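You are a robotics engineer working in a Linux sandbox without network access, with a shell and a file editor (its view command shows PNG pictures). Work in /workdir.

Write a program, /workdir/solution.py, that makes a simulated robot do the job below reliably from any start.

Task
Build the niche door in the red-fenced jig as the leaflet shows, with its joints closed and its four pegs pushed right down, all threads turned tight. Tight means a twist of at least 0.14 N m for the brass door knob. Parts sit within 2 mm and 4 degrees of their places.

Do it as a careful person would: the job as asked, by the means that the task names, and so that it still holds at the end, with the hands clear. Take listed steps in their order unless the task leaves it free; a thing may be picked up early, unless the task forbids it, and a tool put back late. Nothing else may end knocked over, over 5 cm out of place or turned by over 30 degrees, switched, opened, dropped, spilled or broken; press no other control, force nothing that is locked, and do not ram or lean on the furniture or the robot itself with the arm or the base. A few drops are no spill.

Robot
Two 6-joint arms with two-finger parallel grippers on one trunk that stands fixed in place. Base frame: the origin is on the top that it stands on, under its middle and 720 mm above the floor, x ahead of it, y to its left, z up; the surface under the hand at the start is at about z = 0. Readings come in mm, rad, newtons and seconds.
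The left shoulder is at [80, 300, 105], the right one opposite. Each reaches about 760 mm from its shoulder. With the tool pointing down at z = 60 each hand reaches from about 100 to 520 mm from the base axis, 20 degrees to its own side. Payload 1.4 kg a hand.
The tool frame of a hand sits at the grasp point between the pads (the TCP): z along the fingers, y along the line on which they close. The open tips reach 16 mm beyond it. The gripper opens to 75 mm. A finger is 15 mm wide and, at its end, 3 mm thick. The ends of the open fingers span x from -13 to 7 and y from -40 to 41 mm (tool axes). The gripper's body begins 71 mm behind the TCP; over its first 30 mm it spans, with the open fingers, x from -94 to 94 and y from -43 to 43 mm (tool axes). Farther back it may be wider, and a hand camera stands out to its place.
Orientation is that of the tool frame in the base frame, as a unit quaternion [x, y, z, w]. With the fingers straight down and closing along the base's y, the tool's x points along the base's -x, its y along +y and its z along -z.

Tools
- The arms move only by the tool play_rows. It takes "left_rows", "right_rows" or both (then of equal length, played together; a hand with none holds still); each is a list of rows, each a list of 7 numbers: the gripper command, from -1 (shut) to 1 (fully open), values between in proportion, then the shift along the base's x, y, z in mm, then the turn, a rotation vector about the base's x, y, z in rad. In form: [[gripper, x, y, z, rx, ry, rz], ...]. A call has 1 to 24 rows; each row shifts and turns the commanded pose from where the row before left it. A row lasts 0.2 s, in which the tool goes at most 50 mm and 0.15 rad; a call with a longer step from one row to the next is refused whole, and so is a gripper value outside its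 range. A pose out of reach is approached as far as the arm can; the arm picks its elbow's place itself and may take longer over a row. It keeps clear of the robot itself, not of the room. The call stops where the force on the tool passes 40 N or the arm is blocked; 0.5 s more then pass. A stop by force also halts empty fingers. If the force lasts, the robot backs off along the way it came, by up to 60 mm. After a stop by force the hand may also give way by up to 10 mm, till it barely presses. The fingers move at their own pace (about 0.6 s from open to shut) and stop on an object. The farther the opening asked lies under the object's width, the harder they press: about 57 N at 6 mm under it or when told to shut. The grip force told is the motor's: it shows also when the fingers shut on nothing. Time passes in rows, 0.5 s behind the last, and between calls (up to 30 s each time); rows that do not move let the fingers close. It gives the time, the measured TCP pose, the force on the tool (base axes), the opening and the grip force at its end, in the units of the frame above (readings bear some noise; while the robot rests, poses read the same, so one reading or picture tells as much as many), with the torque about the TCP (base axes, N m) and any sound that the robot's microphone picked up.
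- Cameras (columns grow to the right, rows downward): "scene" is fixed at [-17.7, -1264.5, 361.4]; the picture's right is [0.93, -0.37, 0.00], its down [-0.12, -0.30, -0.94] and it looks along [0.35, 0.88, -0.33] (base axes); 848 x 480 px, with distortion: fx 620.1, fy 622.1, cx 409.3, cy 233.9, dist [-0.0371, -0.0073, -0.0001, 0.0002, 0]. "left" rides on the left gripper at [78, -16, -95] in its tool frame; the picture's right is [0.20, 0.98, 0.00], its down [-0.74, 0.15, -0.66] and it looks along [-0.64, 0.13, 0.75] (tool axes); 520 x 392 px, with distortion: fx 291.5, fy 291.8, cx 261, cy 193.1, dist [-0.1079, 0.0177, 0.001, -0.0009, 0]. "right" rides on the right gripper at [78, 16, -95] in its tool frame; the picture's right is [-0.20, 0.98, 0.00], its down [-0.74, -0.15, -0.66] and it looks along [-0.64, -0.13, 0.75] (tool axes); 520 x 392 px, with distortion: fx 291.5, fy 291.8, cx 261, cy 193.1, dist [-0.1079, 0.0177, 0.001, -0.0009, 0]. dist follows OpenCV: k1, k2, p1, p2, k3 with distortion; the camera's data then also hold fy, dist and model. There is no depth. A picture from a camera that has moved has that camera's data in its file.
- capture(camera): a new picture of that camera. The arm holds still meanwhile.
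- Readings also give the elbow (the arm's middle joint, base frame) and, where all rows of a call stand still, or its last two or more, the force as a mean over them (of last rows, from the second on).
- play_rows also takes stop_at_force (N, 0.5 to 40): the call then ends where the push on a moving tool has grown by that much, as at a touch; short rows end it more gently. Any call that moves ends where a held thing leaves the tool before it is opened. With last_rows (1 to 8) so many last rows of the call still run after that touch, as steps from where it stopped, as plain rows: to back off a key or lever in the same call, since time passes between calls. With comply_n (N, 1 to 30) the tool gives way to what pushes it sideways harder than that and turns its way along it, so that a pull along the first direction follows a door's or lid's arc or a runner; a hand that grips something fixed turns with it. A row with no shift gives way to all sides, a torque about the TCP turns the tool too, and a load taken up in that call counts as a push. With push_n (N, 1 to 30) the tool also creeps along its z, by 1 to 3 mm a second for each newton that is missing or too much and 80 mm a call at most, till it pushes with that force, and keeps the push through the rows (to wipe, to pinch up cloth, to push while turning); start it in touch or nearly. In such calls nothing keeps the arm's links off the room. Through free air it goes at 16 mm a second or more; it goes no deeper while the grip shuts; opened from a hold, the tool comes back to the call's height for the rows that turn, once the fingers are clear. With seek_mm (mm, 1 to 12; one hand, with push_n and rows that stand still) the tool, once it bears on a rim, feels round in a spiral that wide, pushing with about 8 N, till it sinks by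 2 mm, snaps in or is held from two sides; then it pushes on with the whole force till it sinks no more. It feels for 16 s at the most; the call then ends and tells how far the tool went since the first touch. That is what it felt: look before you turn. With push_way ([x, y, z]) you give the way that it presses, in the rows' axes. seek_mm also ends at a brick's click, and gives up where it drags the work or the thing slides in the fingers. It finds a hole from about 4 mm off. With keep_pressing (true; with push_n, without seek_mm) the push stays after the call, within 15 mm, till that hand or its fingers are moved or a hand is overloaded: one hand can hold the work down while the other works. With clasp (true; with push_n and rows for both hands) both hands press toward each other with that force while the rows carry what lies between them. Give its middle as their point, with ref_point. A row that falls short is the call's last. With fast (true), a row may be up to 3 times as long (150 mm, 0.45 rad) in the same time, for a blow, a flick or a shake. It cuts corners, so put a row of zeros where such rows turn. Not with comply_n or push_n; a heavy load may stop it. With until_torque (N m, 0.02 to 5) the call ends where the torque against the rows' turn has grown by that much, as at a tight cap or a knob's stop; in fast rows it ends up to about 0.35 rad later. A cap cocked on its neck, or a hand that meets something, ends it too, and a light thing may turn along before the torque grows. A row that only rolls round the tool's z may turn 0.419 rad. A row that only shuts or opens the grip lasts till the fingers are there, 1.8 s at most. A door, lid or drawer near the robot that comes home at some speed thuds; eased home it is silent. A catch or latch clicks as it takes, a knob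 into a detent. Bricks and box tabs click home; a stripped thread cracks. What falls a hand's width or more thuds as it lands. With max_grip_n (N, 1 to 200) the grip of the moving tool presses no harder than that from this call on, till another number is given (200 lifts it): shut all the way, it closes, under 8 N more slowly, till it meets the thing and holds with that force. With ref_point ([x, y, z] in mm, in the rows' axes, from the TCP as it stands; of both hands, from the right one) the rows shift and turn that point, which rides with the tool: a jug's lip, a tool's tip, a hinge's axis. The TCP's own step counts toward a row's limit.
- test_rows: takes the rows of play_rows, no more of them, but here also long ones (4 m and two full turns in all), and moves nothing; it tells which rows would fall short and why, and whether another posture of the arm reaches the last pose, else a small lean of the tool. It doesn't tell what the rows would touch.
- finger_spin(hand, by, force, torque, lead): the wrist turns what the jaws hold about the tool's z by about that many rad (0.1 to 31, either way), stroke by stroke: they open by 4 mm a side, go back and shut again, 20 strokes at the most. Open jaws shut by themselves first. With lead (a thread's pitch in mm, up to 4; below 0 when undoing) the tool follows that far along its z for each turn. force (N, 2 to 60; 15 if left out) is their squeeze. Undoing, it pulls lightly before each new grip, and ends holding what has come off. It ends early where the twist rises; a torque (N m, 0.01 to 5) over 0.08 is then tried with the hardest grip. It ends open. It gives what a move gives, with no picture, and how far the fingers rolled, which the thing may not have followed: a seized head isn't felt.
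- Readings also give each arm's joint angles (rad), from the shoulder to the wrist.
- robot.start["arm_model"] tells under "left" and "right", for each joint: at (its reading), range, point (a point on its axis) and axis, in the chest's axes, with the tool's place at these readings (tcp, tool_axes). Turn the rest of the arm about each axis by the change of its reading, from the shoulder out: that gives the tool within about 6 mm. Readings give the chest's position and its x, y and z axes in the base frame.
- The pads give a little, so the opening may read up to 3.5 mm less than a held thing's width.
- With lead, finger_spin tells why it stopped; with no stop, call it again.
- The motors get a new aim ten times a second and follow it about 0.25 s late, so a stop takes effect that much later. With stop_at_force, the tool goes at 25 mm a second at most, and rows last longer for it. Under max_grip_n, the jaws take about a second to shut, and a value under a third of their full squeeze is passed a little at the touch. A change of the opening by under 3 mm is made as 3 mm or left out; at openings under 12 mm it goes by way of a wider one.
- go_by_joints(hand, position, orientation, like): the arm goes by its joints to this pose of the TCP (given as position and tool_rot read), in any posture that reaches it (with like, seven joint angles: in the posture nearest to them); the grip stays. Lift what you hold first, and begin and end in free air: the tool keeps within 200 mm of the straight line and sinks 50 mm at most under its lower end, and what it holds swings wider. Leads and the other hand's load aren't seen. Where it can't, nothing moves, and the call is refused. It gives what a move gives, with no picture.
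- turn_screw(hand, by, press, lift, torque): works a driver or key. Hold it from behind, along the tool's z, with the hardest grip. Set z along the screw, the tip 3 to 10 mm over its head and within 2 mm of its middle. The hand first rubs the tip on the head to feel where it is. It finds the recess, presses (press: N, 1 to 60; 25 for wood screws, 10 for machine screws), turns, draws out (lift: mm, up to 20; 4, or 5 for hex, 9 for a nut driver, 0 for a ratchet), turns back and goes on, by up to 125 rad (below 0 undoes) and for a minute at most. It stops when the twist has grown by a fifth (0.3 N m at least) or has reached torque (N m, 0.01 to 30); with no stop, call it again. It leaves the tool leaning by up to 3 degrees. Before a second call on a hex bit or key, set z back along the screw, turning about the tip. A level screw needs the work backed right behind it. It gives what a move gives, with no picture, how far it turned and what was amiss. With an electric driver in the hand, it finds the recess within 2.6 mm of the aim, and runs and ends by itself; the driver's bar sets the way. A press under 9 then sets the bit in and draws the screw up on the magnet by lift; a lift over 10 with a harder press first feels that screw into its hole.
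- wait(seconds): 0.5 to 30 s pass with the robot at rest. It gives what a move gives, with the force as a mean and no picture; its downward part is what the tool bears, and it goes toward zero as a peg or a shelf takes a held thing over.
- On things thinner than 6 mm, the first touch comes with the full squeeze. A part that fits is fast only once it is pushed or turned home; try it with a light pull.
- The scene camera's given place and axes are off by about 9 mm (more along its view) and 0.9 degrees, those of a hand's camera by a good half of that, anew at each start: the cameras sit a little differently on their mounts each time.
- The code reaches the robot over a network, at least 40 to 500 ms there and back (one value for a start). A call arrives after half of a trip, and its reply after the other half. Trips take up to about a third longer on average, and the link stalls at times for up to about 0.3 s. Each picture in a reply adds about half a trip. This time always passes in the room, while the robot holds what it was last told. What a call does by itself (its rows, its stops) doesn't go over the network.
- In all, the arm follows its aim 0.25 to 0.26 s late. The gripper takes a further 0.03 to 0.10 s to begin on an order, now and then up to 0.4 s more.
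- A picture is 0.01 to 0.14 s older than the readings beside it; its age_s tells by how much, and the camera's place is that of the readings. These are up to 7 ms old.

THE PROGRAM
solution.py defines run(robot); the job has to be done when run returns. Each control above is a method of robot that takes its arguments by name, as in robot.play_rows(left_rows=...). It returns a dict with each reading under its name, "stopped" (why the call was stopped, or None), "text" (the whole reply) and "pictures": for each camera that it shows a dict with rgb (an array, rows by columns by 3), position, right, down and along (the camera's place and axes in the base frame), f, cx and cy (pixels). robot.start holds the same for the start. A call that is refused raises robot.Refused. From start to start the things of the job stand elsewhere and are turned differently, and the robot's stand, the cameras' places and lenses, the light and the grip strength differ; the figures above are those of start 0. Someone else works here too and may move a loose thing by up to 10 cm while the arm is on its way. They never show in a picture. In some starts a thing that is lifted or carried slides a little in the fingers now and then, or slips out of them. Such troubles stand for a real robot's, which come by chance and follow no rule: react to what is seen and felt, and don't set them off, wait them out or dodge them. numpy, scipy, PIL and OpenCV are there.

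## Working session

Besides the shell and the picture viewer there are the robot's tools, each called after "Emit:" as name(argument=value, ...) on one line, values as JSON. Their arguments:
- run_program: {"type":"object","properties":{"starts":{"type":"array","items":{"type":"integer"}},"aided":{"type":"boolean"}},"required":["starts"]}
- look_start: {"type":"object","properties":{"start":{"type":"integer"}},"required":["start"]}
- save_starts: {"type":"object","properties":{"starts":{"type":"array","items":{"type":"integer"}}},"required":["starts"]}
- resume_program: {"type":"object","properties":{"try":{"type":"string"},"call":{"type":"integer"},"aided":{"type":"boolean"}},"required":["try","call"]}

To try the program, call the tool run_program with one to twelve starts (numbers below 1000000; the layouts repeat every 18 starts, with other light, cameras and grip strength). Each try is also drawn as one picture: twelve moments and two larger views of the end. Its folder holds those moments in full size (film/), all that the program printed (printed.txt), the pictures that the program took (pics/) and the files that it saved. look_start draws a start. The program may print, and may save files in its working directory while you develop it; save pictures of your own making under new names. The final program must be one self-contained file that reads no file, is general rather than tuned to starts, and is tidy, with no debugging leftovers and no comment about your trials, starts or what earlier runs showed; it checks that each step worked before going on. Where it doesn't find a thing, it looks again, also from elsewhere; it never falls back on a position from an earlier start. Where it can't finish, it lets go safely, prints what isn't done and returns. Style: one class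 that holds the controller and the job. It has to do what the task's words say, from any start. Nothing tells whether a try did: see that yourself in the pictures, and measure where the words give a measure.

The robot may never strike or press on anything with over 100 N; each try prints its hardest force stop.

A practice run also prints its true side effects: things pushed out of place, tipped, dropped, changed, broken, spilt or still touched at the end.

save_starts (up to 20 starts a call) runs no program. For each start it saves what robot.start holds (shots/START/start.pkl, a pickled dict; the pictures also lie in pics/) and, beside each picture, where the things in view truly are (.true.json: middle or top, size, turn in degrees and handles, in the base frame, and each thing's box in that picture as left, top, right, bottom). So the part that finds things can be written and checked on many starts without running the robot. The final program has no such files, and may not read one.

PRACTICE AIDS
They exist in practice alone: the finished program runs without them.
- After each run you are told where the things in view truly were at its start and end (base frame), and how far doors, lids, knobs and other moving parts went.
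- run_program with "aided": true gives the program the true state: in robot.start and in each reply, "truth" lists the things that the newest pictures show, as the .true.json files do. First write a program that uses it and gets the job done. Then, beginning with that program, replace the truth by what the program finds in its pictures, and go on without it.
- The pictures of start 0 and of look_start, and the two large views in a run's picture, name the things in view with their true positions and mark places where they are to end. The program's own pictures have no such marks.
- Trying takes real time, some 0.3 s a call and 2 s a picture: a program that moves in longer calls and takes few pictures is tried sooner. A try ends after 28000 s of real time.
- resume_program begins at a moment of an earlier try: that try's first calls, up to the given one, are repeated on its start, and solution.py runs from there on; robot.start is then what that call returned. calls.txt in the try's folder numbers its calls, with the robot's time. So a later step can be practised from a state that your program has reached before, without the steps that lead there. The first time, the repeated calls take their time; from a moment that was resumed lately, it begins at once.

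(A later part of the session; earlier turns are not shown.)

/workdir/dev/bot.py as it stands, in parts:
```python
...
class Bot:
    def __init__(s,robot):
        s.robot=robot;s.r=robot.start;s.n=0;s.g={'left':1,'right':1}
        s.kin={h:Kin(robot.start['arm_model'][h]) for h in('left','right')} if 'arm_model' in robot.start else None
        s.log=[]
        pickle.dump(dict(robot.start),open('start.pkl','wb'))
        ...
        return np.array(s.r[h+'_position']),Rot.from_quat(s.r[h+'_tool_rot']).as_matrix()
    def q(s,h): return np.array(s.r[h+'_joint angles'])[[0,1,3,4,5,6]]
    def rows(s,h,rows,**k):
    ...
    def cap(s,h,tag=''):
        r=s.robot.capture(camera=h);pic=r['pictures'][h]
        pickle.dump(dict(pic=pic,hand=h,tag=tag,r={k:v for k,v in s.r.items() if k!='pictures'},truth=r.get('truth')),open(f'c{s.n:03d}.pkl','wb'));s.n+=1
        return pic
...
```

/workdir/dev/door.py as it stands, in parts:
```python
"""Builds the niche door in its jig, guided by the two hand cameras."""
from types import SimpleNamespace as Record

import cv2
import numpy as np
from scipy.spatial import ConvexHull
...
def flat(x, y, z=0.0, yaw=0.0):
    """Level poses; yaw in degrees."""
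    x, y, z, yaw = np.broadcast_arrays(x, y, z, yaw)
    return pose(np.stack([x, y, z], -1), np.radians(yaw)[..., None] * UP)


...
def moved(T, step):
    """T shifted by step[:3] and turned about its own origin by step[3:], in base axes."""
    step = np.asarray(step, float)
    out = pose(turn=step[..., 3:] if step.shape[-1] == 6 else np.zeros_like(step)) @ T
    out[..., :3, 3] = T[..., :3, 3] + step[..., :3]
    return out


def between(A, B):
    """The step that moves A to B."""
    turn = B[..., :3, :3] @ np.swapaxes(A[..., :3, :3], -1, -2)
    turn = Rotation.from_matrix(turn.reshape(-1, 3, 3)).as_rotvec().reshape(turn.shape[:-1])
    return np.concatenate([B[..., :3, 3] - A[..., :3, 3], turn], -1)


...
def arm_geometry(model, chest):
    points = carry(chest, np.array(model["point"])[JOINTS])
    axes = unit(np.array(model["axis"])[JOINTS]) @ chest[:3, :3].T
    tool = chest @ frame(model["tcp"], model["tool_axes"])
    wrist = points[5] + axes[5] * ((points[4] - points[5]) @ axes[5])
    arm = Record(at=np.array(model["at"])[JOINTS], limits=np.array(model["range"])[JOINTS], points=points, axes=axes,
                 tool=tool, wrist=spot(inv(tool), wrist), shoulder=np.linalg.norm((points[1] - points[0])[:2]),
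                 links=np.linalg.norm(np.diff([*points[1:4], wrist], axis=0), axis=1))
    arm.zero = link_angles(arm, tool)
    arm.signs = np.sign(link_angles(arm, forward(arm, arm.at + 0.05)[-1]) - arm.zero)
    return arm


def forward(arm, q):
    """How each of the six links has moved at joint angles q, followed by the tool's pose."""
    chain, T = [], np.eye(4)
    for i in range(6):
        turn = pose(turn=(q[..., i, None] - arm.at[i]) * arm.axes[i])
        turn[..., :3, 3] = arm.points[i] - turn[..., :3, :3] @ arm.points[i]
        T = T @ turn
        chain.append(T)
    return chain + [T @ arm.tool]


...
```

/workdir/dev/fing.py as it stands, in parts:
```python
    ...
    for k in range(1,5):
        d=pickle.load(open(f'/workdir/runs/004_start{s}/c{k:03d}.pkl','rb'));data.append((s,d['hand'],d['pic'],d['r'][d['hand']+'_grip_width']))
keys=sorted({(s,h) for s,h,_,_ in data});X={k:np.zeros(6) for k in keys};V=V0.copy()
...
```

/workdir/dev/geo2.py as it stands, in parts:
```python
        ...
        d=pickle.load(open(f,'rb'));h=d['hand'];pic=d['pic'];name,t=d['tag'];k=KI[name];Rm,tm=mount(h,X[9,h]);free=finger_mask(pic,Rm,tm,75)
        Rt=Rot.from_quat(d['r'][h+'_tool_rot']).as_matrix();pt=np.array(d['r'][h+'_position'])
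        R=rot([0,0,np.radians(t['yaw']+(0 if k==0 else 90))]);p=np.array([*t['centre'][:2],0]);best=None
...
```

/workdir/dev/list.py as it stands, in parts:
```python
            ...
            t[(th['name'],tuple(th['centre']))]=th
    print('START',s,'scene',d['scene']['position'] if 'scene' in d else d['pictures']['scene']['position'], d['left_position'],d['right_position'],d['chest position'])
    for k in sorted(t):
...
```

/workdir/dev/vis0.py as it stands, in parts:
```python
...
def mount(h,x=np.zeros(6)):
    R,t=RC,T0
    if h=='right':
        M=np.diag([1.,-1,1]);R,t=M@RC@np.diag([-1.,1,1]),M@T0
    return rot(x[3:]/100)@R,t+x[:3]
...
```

View /workdir/out/a.png

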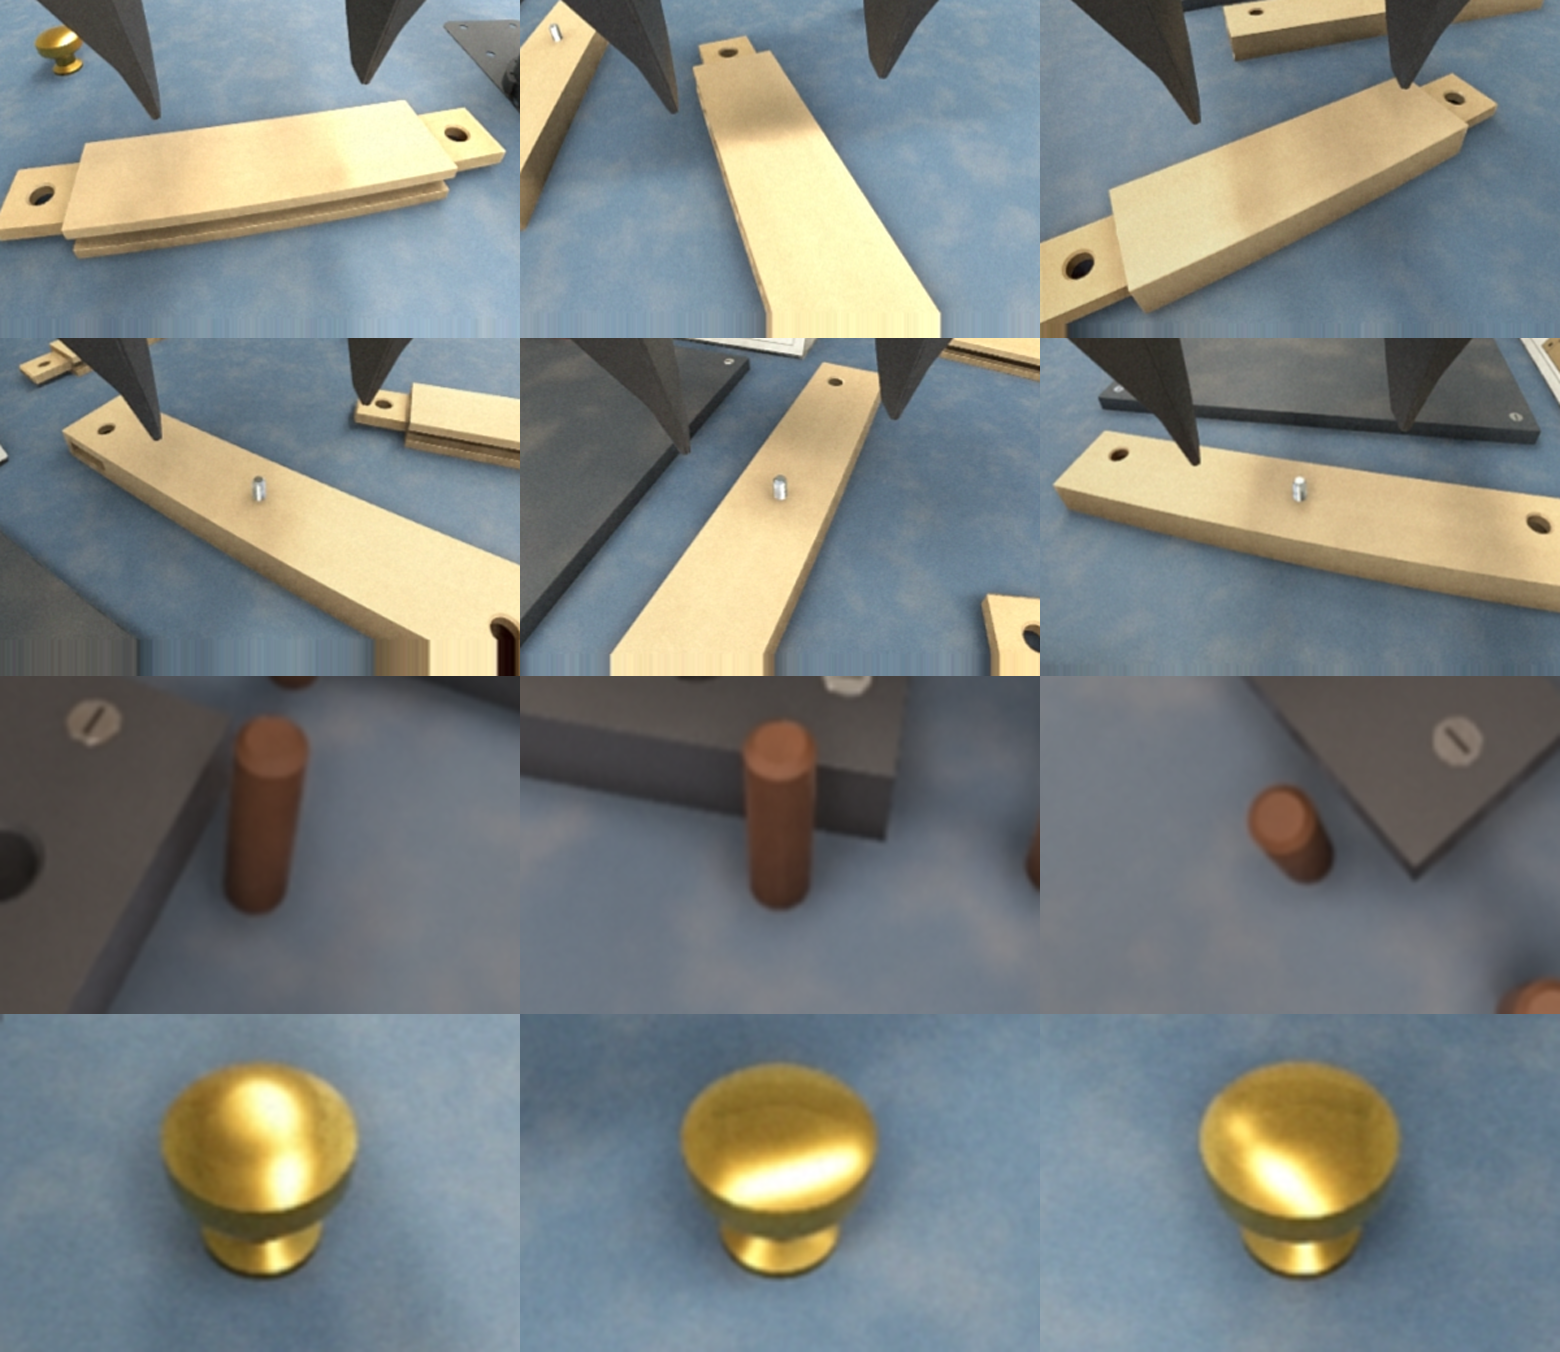

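```bash
cd /workdir/dev; cat > p1_geometry.py <<'E'
"""Builds the niche door in its jig, guided by the two hand cameras.

Lengths are in mm and poses are 4x4 matrices in the base frame. One Kalman filter holds the arms' errors,
the cameras' mounts and the pose of every part; each picture refines it by fitting the edges of solid models.
"""
from types import SimpleNamespace as Record

import cv2
import numpy as np
from scipy.spatial import ConvexHull
from scipy.spatial.transform import Rotation

HANDS = ("left", "right")
UP = np.array([0.0, 0.0, 1.0])


# ---------------------------------------------------------------- poses

def unit(v):
    return v / (np.linalg.norm(v, axis=-1, keepdims=True) + 1e-12)


def size(v):
    return np.linalg.norm(v, axis=-1)


def pose(position=(0, 0, 0), turn=(0, 0, 0)):
    """Poses from positions and rotation vectors."""
    position, turn = np.broadcast_arrays(np.asarray(position, float), np.asarray(turn, float))
    out = np.zeros(position.shape[:-1] + (4, 4))
    out[..., :3, :3] = Rotation.from_rotvec(turn.reshape(-1, 3).copy()).as_matrix().reshape(out[..., :3, :3].shape)
    out[..., :3, 3] = position
    out[..., 3, 3] = 1
    return out


def frame(position, axes):
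    return pose(position, Rotation.from_matrix(np.transpose(axes)).as_rotvec())


def flat(x=0.0, y=0.0, z=0.0, yaw=0.0):
    """Level poses; yaw in degrees."""
    x, y, z, yaw = np.broadcast_arrays(x, y, z, yaw)
    return pose(np.stack([x, y, z], -1), np.radians(yaw)[..., None] * UP)


def about(axis, degrees):
    return pose(turn=np.radians(np.asarray(degrees, float))[..., None] * np.eye(3)[axis])


def pointing(x, y, z, yaw=0.0, pitch=0.0, roll=0.0):
    """Tool poses: fingers down, the camera facing along yaw, the tips swung forward by pitch."""
    return flat(x, y, z, yaw) @ about(0, roll) @ about(1, 180.0 - np.asarray(pitch))


def inv(T):
    return np.linalg.inv(T)


def carry(T, points):
    return np.asarray(points, float) @ np.swapaxes(T[..., :3, :3], -1, -2) + T[..., None, :3, 3]


def spot(T, point):
    return T[..., :3, :3] @ np.asarray(point, float) + T[..., :3, 3]


def moved(T, step):
    """T shifted by step[:3] and turned about its own origin by step[3:], in base axes."""
    step = np.asarray(step, float)
    out = pose(turn=step[..., 3:] if step.shape[-1] == 6 else np.zeros_like(step)) @ T
    out[..., :3, 3] = T[..., :3, 3] + step[..., :3]
    return out


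def between(A, B):
    """The step that moves A to B."""
    turn = B[..., :3, :3] @ np.swapaxes(A[..., :3, :3], -1, -2)
    turn = Rotation.from_matrix(turn.reshape(-1, 3, 3)).as_rotvec().reshape(turn.shape[:-1])
    return np.concatenate([B[..., :3, 3] - A[..., :3, 3], turn], -1)


def heading(T):
    return np.degrees(np.arctan2(T[..., 1, 0], T[..., 0, 0]))


def wrap(degrees):
    return (degrees + 180) % 360 - 180


def spread(shift, turn):
    """Six standard deviations from mm and degrees."""
    return np.r_[np.broadcast_to(shift, 3), np.radians(np.broadcast_to(turn, 3))]


def combinations(*values):
    return [v.ravel() for v in np.meshgrid(*values, indexing="ij")]


# ---------------------------------------------------------------- arms

JOINTS = [0, 1, 3, 4, 5, 6]
# An arm's errors: joint offsets, joint flex per N m, base shift and tilt, and the slack of the present posture.
ERROR_MEAN = np.r_[np.zeros(6), 0, 1e-3, 7e-4, 0.0115, 0.005, 0, np.zeros(12)]
SLACK = spread(0.5, 0.14)
ERROR_SPREAD = np.r_[np.radians([0.7, 0.9, 0.9, 2.2, 1.2, 2.2]), 0, 3e-4, 5e-4, 2e-3, 2e-3, 0,
                     spread((9, 4, 3), 0.7), SLACK]


def arm_geometry(model, chest):
    points = carry(chest, np.array(model["point"])[JOINTS])
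    axes = unit(np.array(model["axis"])[JOINTS]) @ chest[:3, :3].T
    tool = chest @ frame(model["tcp"], model["tool_axes"])
    wrist = points[5] + axes[5] * ((points[4] - points[5]) @ axes[5])
    arm = Record(at=np.array(model["at"])[JOINTS], limits=np.array(model["range"])[JOINTS], points=points, axes=axes,
                 tool=tool, wrist=spot(inv(tool), wrist), shoulder=size((points[1] - points[0])[:2]),
                 links=size(np.diff([*points[1:4], wrist], axis=0)), base=points[0] * [1, 1, 0],
                 masses=[(1, points[1:3].mean(0), 1.4), (2, points[2:4].mean(0), 1.0), (3, points[3:5].mean(0), 0.45),
                         (4, points[5], 0.4), (5, spot(tool, (-44, 0, -90)), 0.7)])
    arm.zero = link_angles(arm, tool)
    arm.signs = np.sign(link_angles(arm, forward(arm, arm.at + 0.05)[-1]) - arm.zero)
    arm.limits[2, 0] = arm.at[2] - arm.zero[2] + 0.3
    return arm


def forward(arm, q):
    """How each of the six links has moved at joint angles q, followed by the tool's pose."""
    chain, T = [], np.eye(4)
    for i in range(6):
        turn = pose(turn=(q[..., i, None] - arm.at[i]) * arm.axes[i])
        turn[..., :3, 3] = arm.points[i] - turn[..., :3, :3] @ arm.points[i]
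        T = T @ turn
        chain.append(T)
    return chain + [T @ arm.tool]


def link_angles(arm, T):
    """Closed-form posture for tool poses, elbow up; the elbow is straight where they are out of reach."""
    wrist = spot(T, arm.wrist) - arm.base - arm.points[1, 2] * UP
    out = unit(wrist * [1, 1, 0])
    side, z = np.cross(UP, out), T[..., :3, 2]
    lean = np.arctan2((z * out).sum(-1), -z[..., 2])
    r = size(wrist[..., :2]) - arm.shoulder - arm.links[2] * np.sin(lean)
    h = wrist[..., 2] + arm.links[2] * np.cos(lean)
    a, b = arm.links[:2]
    elbow = np.arccos(np.clip((r * r + h * h - a * a - b * b) / (2 * a * b), -1, 1))
    upper = np.arctan2(r, h) - np.arctan2(b * np.sin(elbow), a + b * np.cos(elbow))
    back = unit(np.cross(side, z))
    roll = np.arctan2((T[..., :3, 1] * back).sum(-1), (T[..., :3, 0] * back).sum(-1))
    return np.stack([np.arctan2(out[..., 1], out[..., 0]), upper, elbow, np.pi - lean - upper - elbow,
                     np.arcsin(np.clip((z * side).sum(-1), -1, 1)), roll], -1)


def inverse(arm, T):
    return arm.at + arm.signs * (link_angles(arm, T) - arm.zero)


def joint_errors(arm, q, error):
    chain, torque = forward(arm, q), np.zeros(np.shape(q))
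    for j in range(1, 5):
        for link, centre, mass in arm.masses[j - 1:]:
            lever = (spot(chain[link], centre) - spot(chain[j], arm.points[j])) / 1000
            torque[..., j] += (np.cross(lever, -9.81 * mass * UP) * (chain[j][..., :3, :3] @ arm.axes[j])).sum(-1)
    return error[..., :6] + error[..., 6:12] * torque


def base_error(arm, error):
    return pose(arm.points[0] + error[..., 12:15], error[..., 15:18]) @ pose(-arm.points[0])


def true_tool(arm, error):
    """Where the tool really is at the arm's present readings."""
    bent = forward(arm, arm.q + joint_errors(arm, arm.q, error))[-1]
    T = moved(arm.read, between(forward(arm, arm.q)[-1], bent))
    return moved(base_error(arm, error) @ T, error[..., 18:])


def posture(arm, T):
    """The joint readings at which the tool really is at T."""
    q = inverse(arm, inv(base_error(arm, arm.error)) @ moved(T, -arm.error[18:]))
    return q - joint_errors(arm, q, arm.error)


def leeway(arm, T):
    """How far, in rad, the joints stay from their limits with the tool at T."""
    q = inverse(arm, inv(base_error(arm, arm.error)) @ T) - arm.error[:6]
    return np.minimum(q - arm.limits[:, 0], arm.limits[:, 1] - q).min(-1)


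E
cat > p2_shapes.py <<'E'
# ---------------------------------------------------------------- solid models

TABLE, PLATE, FENCE, PINE, OAK, WALNUT, BRASS, HOLE, STEEL, PAPER, GROOVE = range(11)
COLOURS = np.array([(100, 130, 160), (82, 85, 88), (175, 65, 50), (230, 200, 145), (205, 155, 92), (125, 75, 50),
                    (170, 135, 50), (70, 52, 30), (170, 170, 170), (240, 238, 230), (130, 100, 60)], float)
PLATE_TOP = 12.0


def box(x, y, z):
    return np.stack(combinations(x, y, z), 1).astype(float)


def lathe(profile, x=0.0, y=0.0, sides=16):
    angles = np.arange(sides) * 2 * np.pi / sides
    return np.array([(x + r * np.cos(a), y + r * np.sin(a), z) for r, z in profile for a in angles])


def holes(x, y, z, radius=5.1):
    return [(lathe([(radius, z - 0.5), (radius, z + 0.02)], side * x, y, 12), HOLE) for side in (-1, 1)]


def make_shape(solids, gap=3.0):
    """A model from convex solids (corners, material), with sample points along all of their edges."""
    pieces, samples = [], []
    for corners, material in solids:
        hull = ConvexHull(corners)
        faces = hull.equations
        distinct = [i for i in range(len(faces)) if not (faces[:i, :3] @ faces[i, :3] > 1 - 1e-7).any()]
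        centre = (corners.min(0) + corners.max(0)) / 2
        pieces.append(Record(corners=corners, faces=faces[distinct], material=material, centre=centre,
                             radius=size(corners - centre).max()))
        for i, neighbours in enumerate(hull.neighbors):
            for k, j in enumerate(neighbours):
                a, b = corners[np.delete(hull.simplices[i], k)]
                if j > i and faces[i, :3] @ faces[j, :3] < 1 - 1e-7 and size(b - a) > 0.8:
                    count = max(1, int(size(b - a) / gap))
                    samples += [(a + (b - a) * t, unit(b - a), faces[i, :3], faces[j, :3])
                                for t in (np.arange(count) + 0.5) / count]
    points, tangents, face_a, face_b = np.swapaxes(samples, 0, 1)
    return Record(solids=pieces, points=points, tangents=tangents, face_a=face_a, face_b=face_b)


def jig_shape():
    outline = [(126.1, 23.7), (141.9, 23.7), (141.9, -157.4), (131.1, -157.4), (126.1, -142.4)]
    fences = [np.array([(side * x, y, z) for x, y in outline for z in (PLATE_TOP, 18.6)]) for side in (-1, 1)]
    fences.append(box((-141.9, 141.9), (22.75, 44), (PLATE_TOP, 18.6)))
    plates = [box((-144.5, 144.5), (-286.4, 51.7), (0, PLATE_TOP)), box((82, 118), (87.3, 278.8), (0, 17.7))]
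    return make_shape([(c, PLATE) for c in plates] + [(c, FENCE) for c in fences], 4.0)


def stile_shape(studded):
    solids = [(box((-125, 125), (-22.5, 22.5), (0, 19)), PINE)] + holes(103, 6.5, 19)
    if studded:
        solids += [(box(side * np.array([87.7, 119.3]), (22, 22.52), (5.7, 13.3)), GROOVE) for side in (-1, 1)]
        return make_shape(solids + [(lathe([(3, 19), (3, 30)], sides=10), STEEL)])
    return make_shape(solids + [(box((-119.3, 119.3), (22, 22.52), (5.7, 13.3)), GROOVE)])


def rail_shape():
    return make_shape([(box((-75.2, 75.2), (-22.5, 22.5), (0, 19)), PINE),
                       (box((-107, 107), (-16.6, 14.6), (6, 13)), PINE),
                       (box((-75.1, 75.1), (22, 22.52), (5.7, 13.3)), GROOVE)] + holes(91.3, -1, 13, 5.25))


def slat_shape():
    return make_shape([(box((-79.7, 79.7), (-27.5, 21.7), (0, 16)), OAK),
                       (box((-85.5, 85.5), (-21.5, 27.5), (6, 13)), OAK),
                       (box((-79.6, 79.6), (-27.52, -27), (5.7, 13.3)), GROOVE)])


def leaflet_shape():
    """The leaning board, in slices so that it also serves as an obstacle; its foot runs along y."""
    lean = 0.42
    return make_shape([(np.array([(x, y, z) for z in (low, low + 26.5) for x in (lean * z, 190) for y in (-210, 210)]),
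                        PAPER) for low in np.arange(10) * 26.5], 8.0)


SHAPES = {
    "jig": jig_shape(), "grooved stile": stile_shape(False), "studded stile": stile_shape(True),
    "rail": rail_shape(), "slat": slat_shape(), "leaflet": leaflet_shape(),
    "peg": make_shape([(lathe([(3.7, 0), (5, 1.3), (5, 34.7), (3.7, 36)]), WALNUT)], 2.0),
    "knob": make_shape([(lathe([(10, 0), (10, 2), (6.5, 7)]), BRASS),
                        (lathe([(6.5, 7), (13, 15), (15, 20), (15, 23), (10, 26.5), (3, 28)]), BRASS)], 2.0),
}

# Cross-sections of a finger: z, x from and to, thickness.
FINGER_SECTIONS = [(16, -8, 6.6, 2), (0, -18, 7, 4.5), (-15, -29, 7.4, 6.9), (-52, -56, 8, 22), (-68, -61, 7, 23.5)]


def finger_sections(opening):
    return [[box((x0, x1), side * (opening / 2 + np.array([0, thick])), (z,)) for z, x0, x1, thick in FINGER_SECTIONS]
            for side in (-1, 1)]


def finger_outline(opening):
    """The open fingers' silhouette as the hand camera sees it, dark against the background."""
    lines = [((6.4, 1.68, 15.8), (7.4, 6.61, -15.4), 14, 1), ((7.4, 6.61, -15.4), (8.3, 20.15, -49.9), 20, 1),
             ((-7.75, -0.31, 11.8), (-44.1, 0.56, -36.3), 24, -1), ((6.4, 1.68, 15.8), (2.15, 0, 14.7), 1, -1)]
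    rows = []
    for side in (-1, 1):
        for a, b, count, sign in lines:
            a, b = (np.array([a, b]) + [0, opening / 2, 0]) * [1, side, 1]
            rows += [(a + (b - a) * t, unit(b - a), np.full(3, -50.0 * side * sign))
                     for t in (np.arange(count) + 1) / (count + 1)]
    points, tangents, contrast = np.swapaxes(rows, 0, 1)
    return Record(solids=[], points=points, tangents=tangents, contrast=contrast)


def hand_points(opening):
    """Points on the fingers, the gripper's body and its camera, in the tool frame."""
    sections = [s for finger in finger_sections(opening) for s in finger]
    return np.vstack(sections + [box((-94, -44, 6, 50, 94), (-43, 0, 43), (-71, -115))])


def nominal_mount(hand):
    side = 1 if hand == "left" else -1
    return frame((77.6, -16.3 * side, -94.3), [(0.2027 * side, 0.9792, 0), (-0.7375, 0.153 * side, -0.6576),
                                               (-0.6435, 0.133 * side, 0.7534)])


E
cat > p3_vision.py <<'E'
# ---------------------------------------------------------------- edge fitting

def pixels(lens, xy):
    """Pixel positions of normalised image points."""
    x, y = xy[..., 0], xy[..., 1]
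    k1, k2, p1, p2 = lens["dist"][:4]
    r = x * x + y * y
    gain = 1 + r * (k1 + r * k2)
    return np.stack([lens["f"] * (x * gain + 2 * p1 * x * y + p2 * (r + 2 * x * x)) + lens["cx"],
                     lens["fy"] * (y * gain + p1 * (r + 2 * y * y) + 2 * p2 * x * y) + lens["cy"]], -1)


def sample(image, uv, outside=0):
    uv = uv.astype(np.float32)
    return cv2.remap(image, uv[..., 0], uv[..., 1], cv2.INTER_LINEAR, borderValue=outside)


def unmasked(lens, mount, opening):
    """1 where a hand camera looks past its own gripper."""
    mask = np.zeros(lens["rgb"].shape[:2], np.uint8)
    hulls = [box((-60, 8), (-30 - opening / 2, 30 + opening / 2), (-100, -63))]
    hulls += [np.vstack(pair) for finger in finger_sections(opening) for pair in zip(finger, finger[1:])]
    for corners in hulls:
        seen = carry(inv(mount), corners)
        xy = seen[:, :2] / seen[:, 2:]
        xy = xy[ConvexHull(xy).vertices]
        xy = np.vstack([np.linspace(a, b, 6) for a, b in zip(xy, np.roll(xy, -1, 0))])
        cv2.fillPoly(mask, [np.round(pixels(lens, np.clip(xy, -1.2, 1.2))).astype(np.int32)], 1)
    return 1 - cv2.dilate(mask, cv2.getStructuringElement(cv2.MORPH_ELLIPSE, (9, 9))).astype(np.float32)


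def cast(origin, rays, scene):
    """Distance and expected colour of what each ray hits in a scene of (shape, pose) on the table."""
    distance = np.where(rays[:, 2] < -1e-3, -origin[2] / np.minimum(rays[:, 2], -1e-3), 1e6)
    material, facing_up = np.full(len(rays), TABLE), np.ones(len(rays))
    for shape, T in scene:
        start, local = (origin - T[:3, 3]) @ T[:3, :3], rays @ T[:3, :3]
        for solid in shape.solids:
            away = solid.centre - start
            along = local @ away
            near = np.flatnonzero((away @ away - along ** 2 < solid.radius ** 2) & (along - solid.radius < distance))
            if not len(near):
                continue
            slope = local[near] @ solid.faces[:, :3].T + 1e-12
            crossing = -(solid.faces[:, :3] @ start + solid.faces[:, 3]) / slope
            entries = np.where(slope < 0, crossing, -1e9)
            entry = entries.max(1)
            hit = (entry < np.where(slope > 0, crossing, 1e9).min(1)) & (entry > 0) & (entry < distance[near])
            distance[near[hit]], material[near[hit]] = entry[hit], solid.material
            facing_up[near[hit]] = solid.faces[entries.argmax(1)[hit], :3] @ T[2, :3]
    return distance, COLOURS[material] * (0.62 + 0.38 * np.clip(facing_up, 0, 1))[:, None]


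def image_edges(camera, points, tangents):
    """Depth, normalised image point and image normal of edge points."""
    seen, along = (points - camera[:3, 3]) @ camera[:3, :3], tangents @ camera[:3, :3]
    depth = np.maximum(seen[:, 2:], 1.0)
    xy = seen[:, :2] / depth
    return depth, xy, unit((along[:, :2] - xy * along[:, 2:])[:, ::-1] * [-1, 1])


def visible_edges(view, camera, shape, T, scene):
    """Indices of a shape's edge points that should show, and the step in colour expected across each."""
    if not shape.solids:
        return np.arange(len(shape.points)), shape.contrast
    origin, points = camera[:3, 3], carry(T, shape.points)
    toward = (origin - points) @ T[:3, :3]
    a, b = (shape.face_a * toward).sum(1), (shape.face_b * toward).sum(1)
    sharp = (a * b < 0) | ((a > 0) & (b > 0) & ((shape.face_a * shape.face_b).sum(1) < 0.55))
    depth, xy, normals = image_edges(camera, points, shape.tangents @ T[:3, :3].T)
    free = sample(view.free, pixels(view.lens, np.clip(xy, -2, 2))[None])[0] > 0.99
    shown = np.flatnonzero(sharp & free & (depth[:, 0] > 30) & (size(xy) < 1.35))
    beside = xy[shown] + np.array([-1.6, -0.15, 0.15, 1.6])[:, None, None] * normals[shown] / view.lens["f"]
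    beside = beside.reshape(-1, 2)
    distance, colour = cast(origin, unit(np.c_[beside, np.ones(len(beside))]) @ camera[:3, :3].T, scene)
    distance, colour = distance.reshape(4, -1), colour.reshape(4, -1, 3)
    step = colour[2] - colour[1]
    keep = ((np.abs(distance[1:3].min(0) - size(points[shown] - origin)) < 2) & (size(step) > 15)
            & ((unit(colour[3] - colour[0]) * unit(step)).sum(1) > 0.9))
    return shown[keep], step[keep]


def match_edges(view, xy, normals, contrast, reach):
    """Searches each normal for the expected step in colour; gives the points found and their weights."""
    steps = np.arange(-np.ceil(reach.max()) - 3, np.ceil(reach.max()) + 3.1, 0.5)
    uv = pixels(view.lens, xy[:, None] + steps[:, None] * normals[:, None] / view.lens["f"])
    profile = np.einsum("nsc,nc->ns", sample(view.image, uv), unit(contrast))
    slope = (profile[:, 4:] + profile[:, 3:-1] - profile[:, 1:-3] - profile[:, :-4]) / 2
    free = sample(view.free, uv) > 0.99
    steps, share = steps[2:-2], slope / size(contrast)[:, None]
    peak = free[:, 4:] & free[:, :-4] & (slope > 4) & (share > 0.12)
    peak[:, 1:-1] &= (slope[:, 1:-1] >= slope[:, 2:]) & (slope[:, 1:-1] > slope[:, :-2])
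    peak[:, [0, -1]] = False
    score = peak * np.minimum(share, 0.7) * np.exp(-0.5 * (1.5 * steps / reach[:, None]) ** 2)
    rows, best = np.arange(len(xy)), np.clip(score.argmax(1), 1, len(steps) - 2)
    a, b, c = (slope[rows, best + k] for k in (-1, 0, 1))
    found = score[rows, best] > 1e-3
    offset = found * (steps[best] + 0.25 * (a - c) / np.minimum(a - 2 * b + c, -1e-6))
    return xy + normals * offset[:, None] / view.lens["f"], found * np.clip(b / 40, 0, 1)


def linearise(view, poses, owner, points, tangents):
    """Image points and normals of edge points, and how they move, in pixels, with the camera and the bodies."""
    camera, turns = poses[0], poses[owner, :3, :3]
    levers = np.einsum("nij,nj->ni", turns, points)
    points = levers + poses[owner, :3, 3]
    depth, xy, normals = image_edges(camera, points, np.einsum("nij,nj->ni", turns, tangents))
    slope = (np.c_[normals, -(normals * xy).sum(1)] * view.lens["f"] / depth) @ camera[:3, :3].T
    jacobian = np.zeros((len(points), len(poses), 6))
    jacobian[:, 0] = -np.c_[slope, np.cross(points - camera[:3, 3], slope)]
    jacobian[np.arange(len(points)), owner] = np.c_[slope, np.cross(levers, slope)]
    return xy, normals, jacobian.reshape(len(points), -1)


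def fit_edges(view, poses, shapes, scenery, prior, start):
    """Fits the camera (poses[0]) and the shapes (the other poses) to a picture, under a Gaussian prior."""
    step, eye, widest = start, np.eye(len(prior)), np.inf
    for limit in (30, 22, 15, 10, 6, 4, 2.5, 2):
        if limit > 1.6 * widest + 2.5:
            continue
        now = moved(poses, step.reshape(-1, 6))
        scene = list(zip(shapes, now[1:])) + scenery
        shown = [visible_edges(view, now[0], shape, T, scene) for shape, T in zip(shapes, now[1:])]
        owner = np.concatenate([np.full(len(index), k + 1) for k, (index, _) in enumerate(shown)])
        if len(owner) < 8:
            return None
        points = np.vstack([shape.points[index] for shape, (index, _) in zip(shapes, shown)])
        tangents = np.vstack([shape.tangents[index] for shape, (index, _) in zip(shapes, shown)])
        xy, normals, jacobian = linearise(view, now, owner, points, tangents)
        doubt = 3 * np.sqrt(((jacobian @ prior) * jacobian).sum(1))
        widest, reach = doubt.max(), np.clip(doubt, 2, limit)
        targets, weights = match_edges(view, xy, normals, np.vstack([c for _, c in shown]), reach)
        scale = np.maximum(0.4, reach / 5)
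        for _ in range(3):
            xy, normals, jacobian = linearise(view, moved(poses, step.reshape(-1, 6)), owner, points, tangents)
            miss = ((xy - targets) * normals).sum(1) * view.lens["f"]
            trust = weights / (scale ** 2 + miss ** 2) / 4
            information = jacobian.T @ (jacobian * trust[:, None])
            pull = np.linalg.solve(eye + information @ prior, information @ step - jacobian.T @ (trust * miss))
            step = prior @ pull
    good = (weights > 0) & (np.abs(miss) < 1)
    counts = np.bincount(owner, minlength=len(poses))[1:]
    hits = np.bincount(owner, good, len(poses))[1:]
    return Record(poses=moved(poses, step.reshape(-1, 6)), pull=pull, counts=counts, hits=hits,
                  shares=hits / np.maximum(counts, 1), surprise=pull @ step, xy=xy, good=good,
                  gain=np.linalg.solve(eye + information @ prior, information))


E
cat > p4_class.py <<'E'
# ---------------------------------------------------------------- the job

MAP_ORIGIN, MAP_CELL, MAP_SIZE = np.array([-150.0, -1100.0]), 2.0, (525, 1100)
WIDTHS = {"rail": 45.0, "studded stile": 45.0, "slat": 55.0, "peg": 10.0, "knob": 30.0}
ROUND = ("peg", "knob")
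RESTING = spread((1.5, 1.5, 0.1), (0.05, 0.05, 1.0))


def height_at(heights, points):
    cells = np.clip(((points[..., :2] - MAP_ORIGIN) / MAP_CELL + 0.5).astype(int), 0, np.array(MAP_SIZE) - 1)
    return heights[cells[..., 0], cells[..., 1]]


def tip_depth(pitch):
    """How far the fingertips lie below the TCP."""
    return 15.8 * np.cos(np.radians(pitch)) + 6.4 * np.sin(np.radians(np.maximum(pitch, -16)))


class DoorBuilder:
    """Holds the estimate of the scene, the arms' controller and the steps of the job."""

    def __init__(self, robot):
        self.robot, self.reading = robot, robot.start
        self.random = np.random.default_rng(0)
        self.covariance, self.arms, self.bodies = np.zeros((0, 0)), {}, []
        chest = frame(robot.start["chest position"], robot.start["chest axes"])
        for hand in HANDS:
            arm = self.arms[hand] = arm_geometry(robot.start["arm_model"][hand], chest)
            arm.error, arm.slot, arm.grip, arm.read = ERROR_MEAN.copy(), self.allot(ERROR_SPREAD), 1.0, arm.tool
            arm.camera = self.new_body("camera", nominal_mount(hand), spread((5.5, 3, 5), 0.7), hand)
            self.take_reading(hand, robot.start)
        self.jig, self.grooved, self.studded, self.knob, self.leaflet = (
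            self.new_body(kind) for kind in ("jig", "grooved stile", "studded stile", "knob", "leaflet"))
        self.rails, self.slats, self.pegs = (
            [self.new_body(kind) for _ in range(count)] for kind, count in (("rail", 2), ("slat", 3), ("peg", 4)))

    # ---- the estimate

    def allot(self, deviations):
        used = len(self.covariance)
        self.covariance = np.pad(self.covariance, (0, len(deviations)))
        self.covariance[used:, used:] = np.diag(deviations ** 2)
        return np.arange(used, len(self.covariance))

    def new_body(self, kind, T=None, deviations=np.zeros(6), holder=None):
        """A body's T is its pose in its holder's tool frame, else in the base frame; None until it is found."""
        self.bodies.append(Record(kind=kind, shape=SHAPES.get(kind), T=T, holder=holder, slot=self.allot(deviations),
                                  fitted=False))
        return self.bodies[-1]

    def assume(self, body, T, deviations, holder=None):
        body.T, body.holder = T, holder
        self.covariance[body.slot] = self.covariance[:, body.slot] = 0
        self.loosen(body.slot, deviations)

    def loosen(self, slot, deviations):
        self.covariance[slot, slot] += deviations ** 2

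    def take_reading(self, hand, reading):
        """Moves an arm's estimate to a reading; what was known of its slack fades with the distance."""
        arm = self.arms[hand]
        read = pose(reading[hand + "_position"], Rotation.from_quat(reading[hand + "_tool_rot"]).as_rotvec())
        step, slack = between(arm.read, read), arm.slot[18:]
        kept = np.exp(-(size(step[:3]) + 200 * size(step[3:])) / 60)
        arm.error[18:] *= kept
        self.covariance[slack] *= kept
        self.covariance[:, slack] *= kept
        self.loosen(slack, SLACK * np.sqrt(1 - kept ** 2))
        arm.read, arm.q = read, np.array(reading[hand + "_joint angles"])[JOINTS]
        arm.opening = reading[hand + "_grip_width"]

    def tool(self, hand):
        return true_tool(self.arms[hand], self.arms[hand].error)

    def where(self, body):
        return body.T if body.holder is None else self.tool(body.holder) @ body.T

    def known(self):
        return [body for body in self.bodies if body.T is not None and body.shape and body.shape.solids]

    def held(self, hand):
        return next((body for body in self.known() if body.holder == hand), None)

    def sensitivity(self, body):
        """How a body's pose in the base frame depends on the filter's state."""
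        rows = np.zeros((6, len(self.covariance)))
        rows[:, body.slot] = np.eye(6)
        if body.holder:
            arm, tool = self.arms[body.holder], self.tool(body.holder)
            nudged = true_tool(arm, arm.error + 1e-5 * np.eye(len(arm.error))) @ body.T
            rows[:, arm.slot] = between(tool @ body.T, nudged).T / 1e-5
            rows[:, body.slot] = np.kron(np.eye(2), tool[:3, :3])
        return rows

    def fit(self, view, bodies, starts=1):
        """The best fit of these bodies to a view, from one or several starting guesses."""
        members = [self.arms[view.hand].camera] + bodies
        poses = np.array([self.where(body) for body in members])
        rows = np.vstack([self.sensitivity(body) for body in members])
        prior = rows @ self.covariance @ rows.T + np.diag(np.tile(spread(0.1, 0.04), len(members)) ** 2)
        scenery = [(body.shape, self.where(body)) for body in self.known() if not any(body is b for b in bodies)]
        best = None
        for attempt in range(starts):
            start = np.linalg.cholesky(prior) @ self.random.normal(size=len(prior)) * (attempt > 0)
            fit = fit_edges(view, poses, [body.shape for body in bodies], scenery, prior, start)
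            if fit:
                fit.rows, fit.bodies = rows, bodies
                fit.score = fit.hits.sum() - 0.3 * (fit.counts - fit.hits).sum() - fit.surprise / 2
                best = fit if best is None or fit.score > best.score else best
                if (best.hits >= 0.75 * best.counts).all():
                    break
        return best

    def accept(self, fit):
        link = self.covariance @ fit.rows.T
        change = link @ fit.pull
        self.covariance -= link @ fit.gain @ link.T
        self.covariance = (self.covariance + self.covariance.T) / 2
        for arm in self.arms.values():
            arm.error += change[arm.slot]
        for body in self.bodies:
            if body.T is not None:
                body.T = moved(body.T, change[body.slot])

    def make_view(self, hand, picture, reading):
        free = unmasked(picture, self.arms[hand].camera.T, reading[hand + "_grip_width"])
        return Record(hand=hand, lens=picture, reading=reading, image=picture["rgb"].astype(np.float32), free=free)

    def calibrate_mount(self, hand, picture):
        """Finds where the camera sits on the hand from the outline of the open fingers."""
        fingers = self.new_body("fingers", np.eye(4), holder=hand)
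        fingers.shape = finger_outline(self.arms[hand].opening)
        view = self.make_view(hand, picture, self.reading)
        view.free[:] = 1
        fit = self.fit(view, [fingers], starts=12)
        if fit and fit.shares[0] > 0.6:
            self.accept(fit)
            return True
        return False

    def study(self, view, starts=1):
        """Refines the estimate with a view; gives the bodies that it confirms."""
        self.take_reading(view.hand, view.reading)
        camera = self.where(self.arms[view.hand].camera)
        scene = [(body.shape, self.where(body)) for body in self.known()]
        bodies = [body for body, (shape, T) in zip(self.known(), scene) if body is not self.leaflet
                  and len(visible_edges(view, camera, shape, T, scene)[0]) >= 12]
        while bodies:
            fit = self.fit(view, bodies, starts)
            if fit is None:
                break
            if fit.shares.min() >= 0.5:
                self.accept(fit)
                return bodies
            bodies = [body for body, share in zip(bodies, fit.shares) if share >= 0.5 or share > fit.shares.min() + 0.2]
        return []

    def capture(self, hand):
        return self.make_view(hand, self.robot.capture(camera=hand)["pictures"][hand], self.reading)

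    def look(self, hand, part=None, starts=1):
        """Takes a picture and learns from it; tells whether it confirms the part."""
        return any(part is None or body is part for body in self.study(self.capture(hand), starts))

    # ---- room to move

    def heights(self, without=None, margin=4.0):
        """A map of how high things stand on the table, widened by a margin."""
        heights = np.zeros(MAP_SIZE, np.float32)
        solids = [carry(body.T, solid.corners) for body in self.known() if body is not without and not body.holder
                  for solid in body.shape.solids]
        solids += [lathe([(radius, top)], *arm.base[:2]) for arm in self.arms.values()
                   for radius, top in ((75, 8), (50, 130))]
        for corners in sorted(solids, key=lambda c: c[:, 2].max()):
            cells = np.round((corners[:, :2] - MAP_ORIGIN) / MAP_CELL).astype(np.int32)[:, ::-1]
            cv2.fillConvexPoly(heights, cv2.convexHull(cells.copy()), float(corners[:, 2].max()))
        width = 2 * int(margin / MAP_CELL) + 1
        return cv2.dilate(heights, cv2.getStructuringElement(cv2.MORPH_ELLIPSE, (width, width)))

    def clearance(self, hand, tools, opening, heights, load=None):
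        """How far the hand, its wrist and what it carries stay above everything, at these tool poses."""
        arm, points = self.arms[hand], hand_points(opening)
        if load:
            points = np.vstack([points, carry(load.T, load.shape.points[::5])])
        wrist, z = spot(tools, arm.wrist), tools[..., :3, 2]
        side = np.cross(UP, unit((wrist - arm.base) * [1, 1, 0]))
        motor = [wrist + 115 * unit(np.cross(z, side)) + 30 * (z + k * side) for k in (-1, 1)]
        points = np.concatenate([carry(tools, points), np.stack(motor, -2)], -2)
        return (points[..., 2] - height_at(heights, points)).min(-1)

    # ---- motion

    def note(self, reply):
        self.reading = {**self.reading, **reply}
        for hand in HANDS:
            self.take_reading(hand, self.reading)
        return reply["stopped"]

    def play(self, hand, steps, **options):
        """Plays steps of the commanded pose; gives the reason if they were stopped."""
        rows = [[self.arms[hand].grip, *map(float, step)] for step in steps]
        for first in range(0, len(rows), 24):
            stopped = self.note(self.robot.play_rows(**{hand + "_rows": rows[first:first + 24]}, **options))
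            if stopped:
                return stopped
        return None

    def steps_along(self, hand, path, stride):
        """The steps that take the tool from where it is through the poses of a path."""
        arm, poses = self.arms[hand], [self.tool(hand)]
        for target in path:
            step = between(poses[-1], target)
            count = int(max(size(step[:3]) / stride, size(step[3:]) / 0.11)) + 1
            poses += list(moved(poses[-1], np.arange(1, count + 1)[:, None] / count * step))
        reads = forward(arm, np.clip(posture(arm, np.array(poses)), *arm.limits.T))[-1]
        steps = between(reads[:-1], reads[1:])
        parts = (np.maximum(size(steps[:, :3]) / 49, size(steps[:, 3:]) / 0.145)).astype(int) + 1
        return np.repeat(steps / parts[:, None], parts, axis=0)

    def glide(self, hand, *path, stride=20.0):
        """Moves through free air."""
        stopped = self.play(hand, self.steps_along(hand, path, stride))
        if stopped:
            raise RuntimeError(f"the {hand} arm was stopped: {stopped}")

    def settle(self, hand, target, within=0.7):
        """Goes to a pose close by and takes out what the soft joints leave over."""
        for _ in range(5):
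            miss = between(self.tool(hand), target)
            if size(miss[:3]) < within and size(miss[3:]) < np.radians(0.4 * within):
                break
            self.glide(hand, target, stride=12.0)

    def travel(self, hand, target):
        """Goes up as far as needed, across by the joints, and down to the target."""
        arm, load, start = self.arms[hand], self.held(hand), self.tool(hand)
        heights, opening = self.heights(margin=10), 37.5 * (arm.grip + 1)
        opening = arm.opening if load else max(opening, arm.opening)
        for level in np.arange(min(start[2, 3], target[2, 3]), 260, 8):
            ends = np.array([moved(T, max(level - T[2, 3], 0) * UP) for T in (start, target)])
            first, last = inverse(arm, ends)
            count = int(max(np.abs(last - first) / [0.06, 0.06, 0.09, 0.1, 0.1, 0.1])) + 2
            path = forward(arm, np.linspace(first, last, count))[-1]
            path[:, 2, 3] = np.linspace(*ends[:, 2, 3], count)
            path[[0, -1]] = ends
            dense = np.concatenate([moved(path[:-1], t * between(path[:-1], path[1:])) for t in (0, 0.33, 0.67, 1)])
            if self.clearance(hand, dense, opening, heights, load).min() > 12:
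                self.glide(hand, *path, target, stride=28.0 if load else 40.0)
                return
        raise RuntimeError(f"the {hand} arm has no free way")

    def set_opening(self, hand, opening, **options):
        self.arms[hand].grip = float(np.clip(opening / 37.5 - 1, -1, 1))
        self.play(hand, np.zeros((1, 6)), **options)

    def park(self, hand):
        arm, yaw = self.arms[hand], 80.0 if hand == "left" else -80.0
        target = flat(*arm.base, yaw) @ pointing(210, 0, 130, 0, 5)
        if size(between(self.tool(hand), target)[:3]) > 30:
            self.travel(hand, target)

    def take_turn(self, hand):
        """Gets the other arm out of this one's way."""
        self.park(HANDS[1 - HANDS.index(hand)])
E
cat > build.sh <<'E'
#!/bin/sh
cd /workdir/dev; cat p[0-9]_*.py > door.py; python -c "import door"
E
chmod +x build.sh; ./build.sh
cat > dbg.py <<'E'
import numpy as np,cv2,pickle
from door import *
np.set_printoptions(precision=2,suppress=True,linewidth=170)
def overlay(view,fit,s=2):
    im=cv2.resize(view.lens['rgb'],None,fx=s,fy=s,interpolation=cv2.INTER_CUBIC)
    if fit is not None:
        for (u,v),g in zip(pixels(view.lens,fit.xy),fit.good):
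            cv2.circle(im,(int(((u+.5)*s-.5)*8),int(((v+.5)*s-.5)*8)),7,(0,255,0) if g else (255,0,255),-1,cv2.LINE_AA,3)
    return im[::-1,::-1]
def save(ims,f='/workdir/out/a.png',cols=2):
    ims=list(ims)
    while len(ims)%cols: ims.append(ims[0]*0)
    cv2.imwrite(f,np.vstack([np.hstack(ims[i:i+cols]) for i in range(0,len(ims),cols)])[:,:,::-1])
def six(T):
    r=Rotation.from_matrix(T[:3,:3]).as_euler('xyz',degrees=True);return np.r_[T[:3,3],r]
def dsix(A,B):
    d=between(A,B);d[3:]=np.degrees(d[3:]);return d
E
cat > t1.py <<'E'
from dbg import *
import glob,time
V,X=pickle.load(open('fing.pkl','rb'))
import vis0
for s in range(18):
    d=pickle.load(open(f'/workdir/shots/{s}/start.pkl','rb'));b=DoorBuilder(Record(start=d));t=time.time()
    for h in HANDS:
        ok=b.calibrate_mount(h,d['pictures'][h]);R,p=vis0.mount(h,X[s,h]);c=b.arms[h].camera
        print(s,h[0],ok,dsix(frame(p+[1.1,0,0],R.T),c.T),end=' ')
    print(round(time.time()-t,1))
print(np.sqrt(np.diag(b.covariance)[c.slot])*[1,1,1,57,57,57])
for s,y0 in((2,233),(3,-67)):
    d=pickle.load(open(f'/workdir/runs/004_start{s}/start.pkl','rb'));b=DoorBuilder(Record(start=d))
    for h in HANDS:b.calibrate_mount(h,d['pictures'][h])
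    b.assume(b.jig,flat(340,y0),spread((1,1,0),(0,0,.3)));b.assume(b.grooved,flat(340,y0,12,180),RESTING)
    for f in sorted(glob.glob(f'/workdir/runs/004_start{s}/c*.pkl'))[6:18]:
        c=pickle.load(open(f,'rb'));h=c['hand'];v=b.make_view(h,c['pic'],c['r']);b.take_reading(h,c['r']);T0=b.tool(h);t=time.time()
        o=b.study(v,8);print(len(o),dsix(T0,b.tool(h)),round(time.time()-t,2),end=' | ')
    print('\n',six(inv(b.jig.T)@b.grooved.T))
E
python t1.py
```

```text
0 l True [-0.15 -1.42  0.4  -0.21 -0.02 -0.57] 0 r True [-0.08  0.26  0.09  0.03  0.02  0.1 ] 0.0
1 l True [-0.08 -0.35  0.02 -0.05  0.04 -0.13] 1 r True [ 0.02  0.16  0.02  0.01 -0.02  0.06] 0.0
2 l True [-0.01  0.06  0.3  -0.03 -0.04  0.04] 2 r True [-0.15  1.08  0.58  0.2  -0.06  0.4 ] 0.0
3 l True [ 0.2  -1.48  0.38 -0.26 -0.23 -0.57] 3 r True [-0.03  0.07  0.1   0.02  0.01  0.02] 0.0
4 l True [ 0.03  0.27 -0.14  0.04  0.06  0.09] 4 r True [ 0.04  0.01  0.1  -0.   -0.02  0.01] 0.0
5 l True [ 0.23  0.45 -0.07  0.06 -0.04  0.2 ] 5 r True [ 0.04 -0.07  0.05  0.   -0.01 -0.04] 0.0
6 l True [ 0.23  0.74 -0.03  0.09 -0.05  0.33] 6 r True [-0.11  1.05  0.35  0.18 -0.04  0.4 ] 0.0
7 l True [ 0.13  0.02 -0.1   0.01 -0.01  0.01] 7 r True [ 0.27 -0.32 -0.18 -0.06 -0.02 -0.14] 0.0
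8 l True [-0.04  0.01  0.13  0.    0.01 -0.01] 8 r True [-0.14  0.73  0.12  0.11  0.02  0.28] 0.0
9 l True [ 0.11  0.07 -0.08  0.02 -0.03  0.04] 9 r True [ 0.05 -0.23 -0.01 -0.03  0.02 -0.08] 0.0
10 l True [ 0.29  0.76 -0.13  0.14 -0.05  0.3 ] 10 r True [-0.04  0.21  0.04  0.04  0.02  0.07] 0.0
11 l True [ 0.09  0.24 -0.05  0.04  0.01  0.09] 11 r True [-0.05  0.25  0.05  0.04  0.02  0.1 ] 0.0
12 l True [-0.02 -0.08  0.03 -0.02  0.03 -0.02] 12 r True [-0.09  0.58  0.07  0.05  0.03  0.2 ] 0.0
13 l True [ 0.08  0.16 -0.04  0.01 -0.    0.06] 13 r True [ 0.09 -0.14  0.07 -0.01 -0.02 -0.05] 0.0
14 l True [-0.01 -0.06  0.07 -0.03  0.01 -0.02] 14 r True [-0.13  0.52  0.19  0.09  0.03  0.18] 0.0
15 l True [ 0.05  0.07  0.1  -0.   -0.02  0.04] 15 r True [-0.13  0.32  0.05  0.05  0.06  0.12] 0.0
16 l True [ 0.04  0.17  0.11  0.01 -0.01  0.06] 16 r True [ 0.17 -0.48 -0.03 -0.07 -0.02 -0.2 ] 0.0
17 l True [0.08 0.27 0.02 0.03 0.01 0.12] 17 r True [-0.1   0.39  0.09  0.05  0.02  0.16] 0.0
[0.34 0.85 0.35 0.16 0.18 0.34]
2 [ 3.88 10.28 -0.67  1.49  2.14  0.97] 0.07 | 2 [-1.46  0.91 -1.58  0.27 -0.02 -0.14] 0.06 | 2 [-0.28 -1.31  0.57 -0.12  0.18 -0.19] 0.04 | 2 [-0.34  0.07  0.19  0.03 -0.09  0.15] 0.05 | 2 [-0.2  -0.72  0.06 -0.03  0.1  -0.14] 0.04 | 2 [-0.06  0.84  0.08 -0.02  0.04  0.12] 0.03 | 2 [ 0.41  0.04 -0.48  0.    0.05 -0.  ] 0.04 | 2 [ 0.14 -0.48 -0.17  0.05  0.06 -0.04] 0.05 | 2 [ 0.09 -0.18  0.39 -0.08  0.   -0.03] 0.04 | 2 [-0.43  1.29 -0.39  0.04  0.12  0.14] 0.04 | 2 [ 0.15 -0.78 -0.2  -0.1   0.18 -0.29] 0.05 | 2 [ 0.04  0.72 -0.4  -0.14 -0.04  0.09] 0.04 | 
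 [   0.05    0.02   11.96   -0.03   -0.01 -179.96]
2 [ 4.45  1.31 -0.1  -0.65 -0.62  3.03] 0.06 | 2 [-0.08 -0.99 -1.13 -0.14 -0.07 -0.1 ] 0.06 | 2 [-0.02 -0.74  1.    0.09  0.04 -0.28] 0.04 | 2 [-0.49  0.03  0.48 -0.19 -0.07  0.08] 0.37 | 2 [ 0.56 -0.6   0.48 -0.02 -0.05 -0.02] 0.04 | 2 [ 0.15  0.37  0.26  0.08 -0.11  0.18] 0.04 | 2 [ 0.03 -1.01  0.38  0.02  0.   -0.09] 0.05 | 2 [-0.29  0.95  0.63  0.03 -0.12  0.14] 0.04 | 2 [-0.31 -0.37  0.06 -0.02 -0.01  0.06] 0.05 | 2 [-0.44  0.58  0.13  0.11  0.18  0.19] 0.04 | 2 [-0.11 -0.82 -1.31 -0.06  0.14 -0.17] 0.05 | 2 [ 0.09  0.05  0.13 -0.04  0.   -0.12] 0.05 | 
 [  -0.08    0.15   12.05   -0.09    0.01 -179.99]
```

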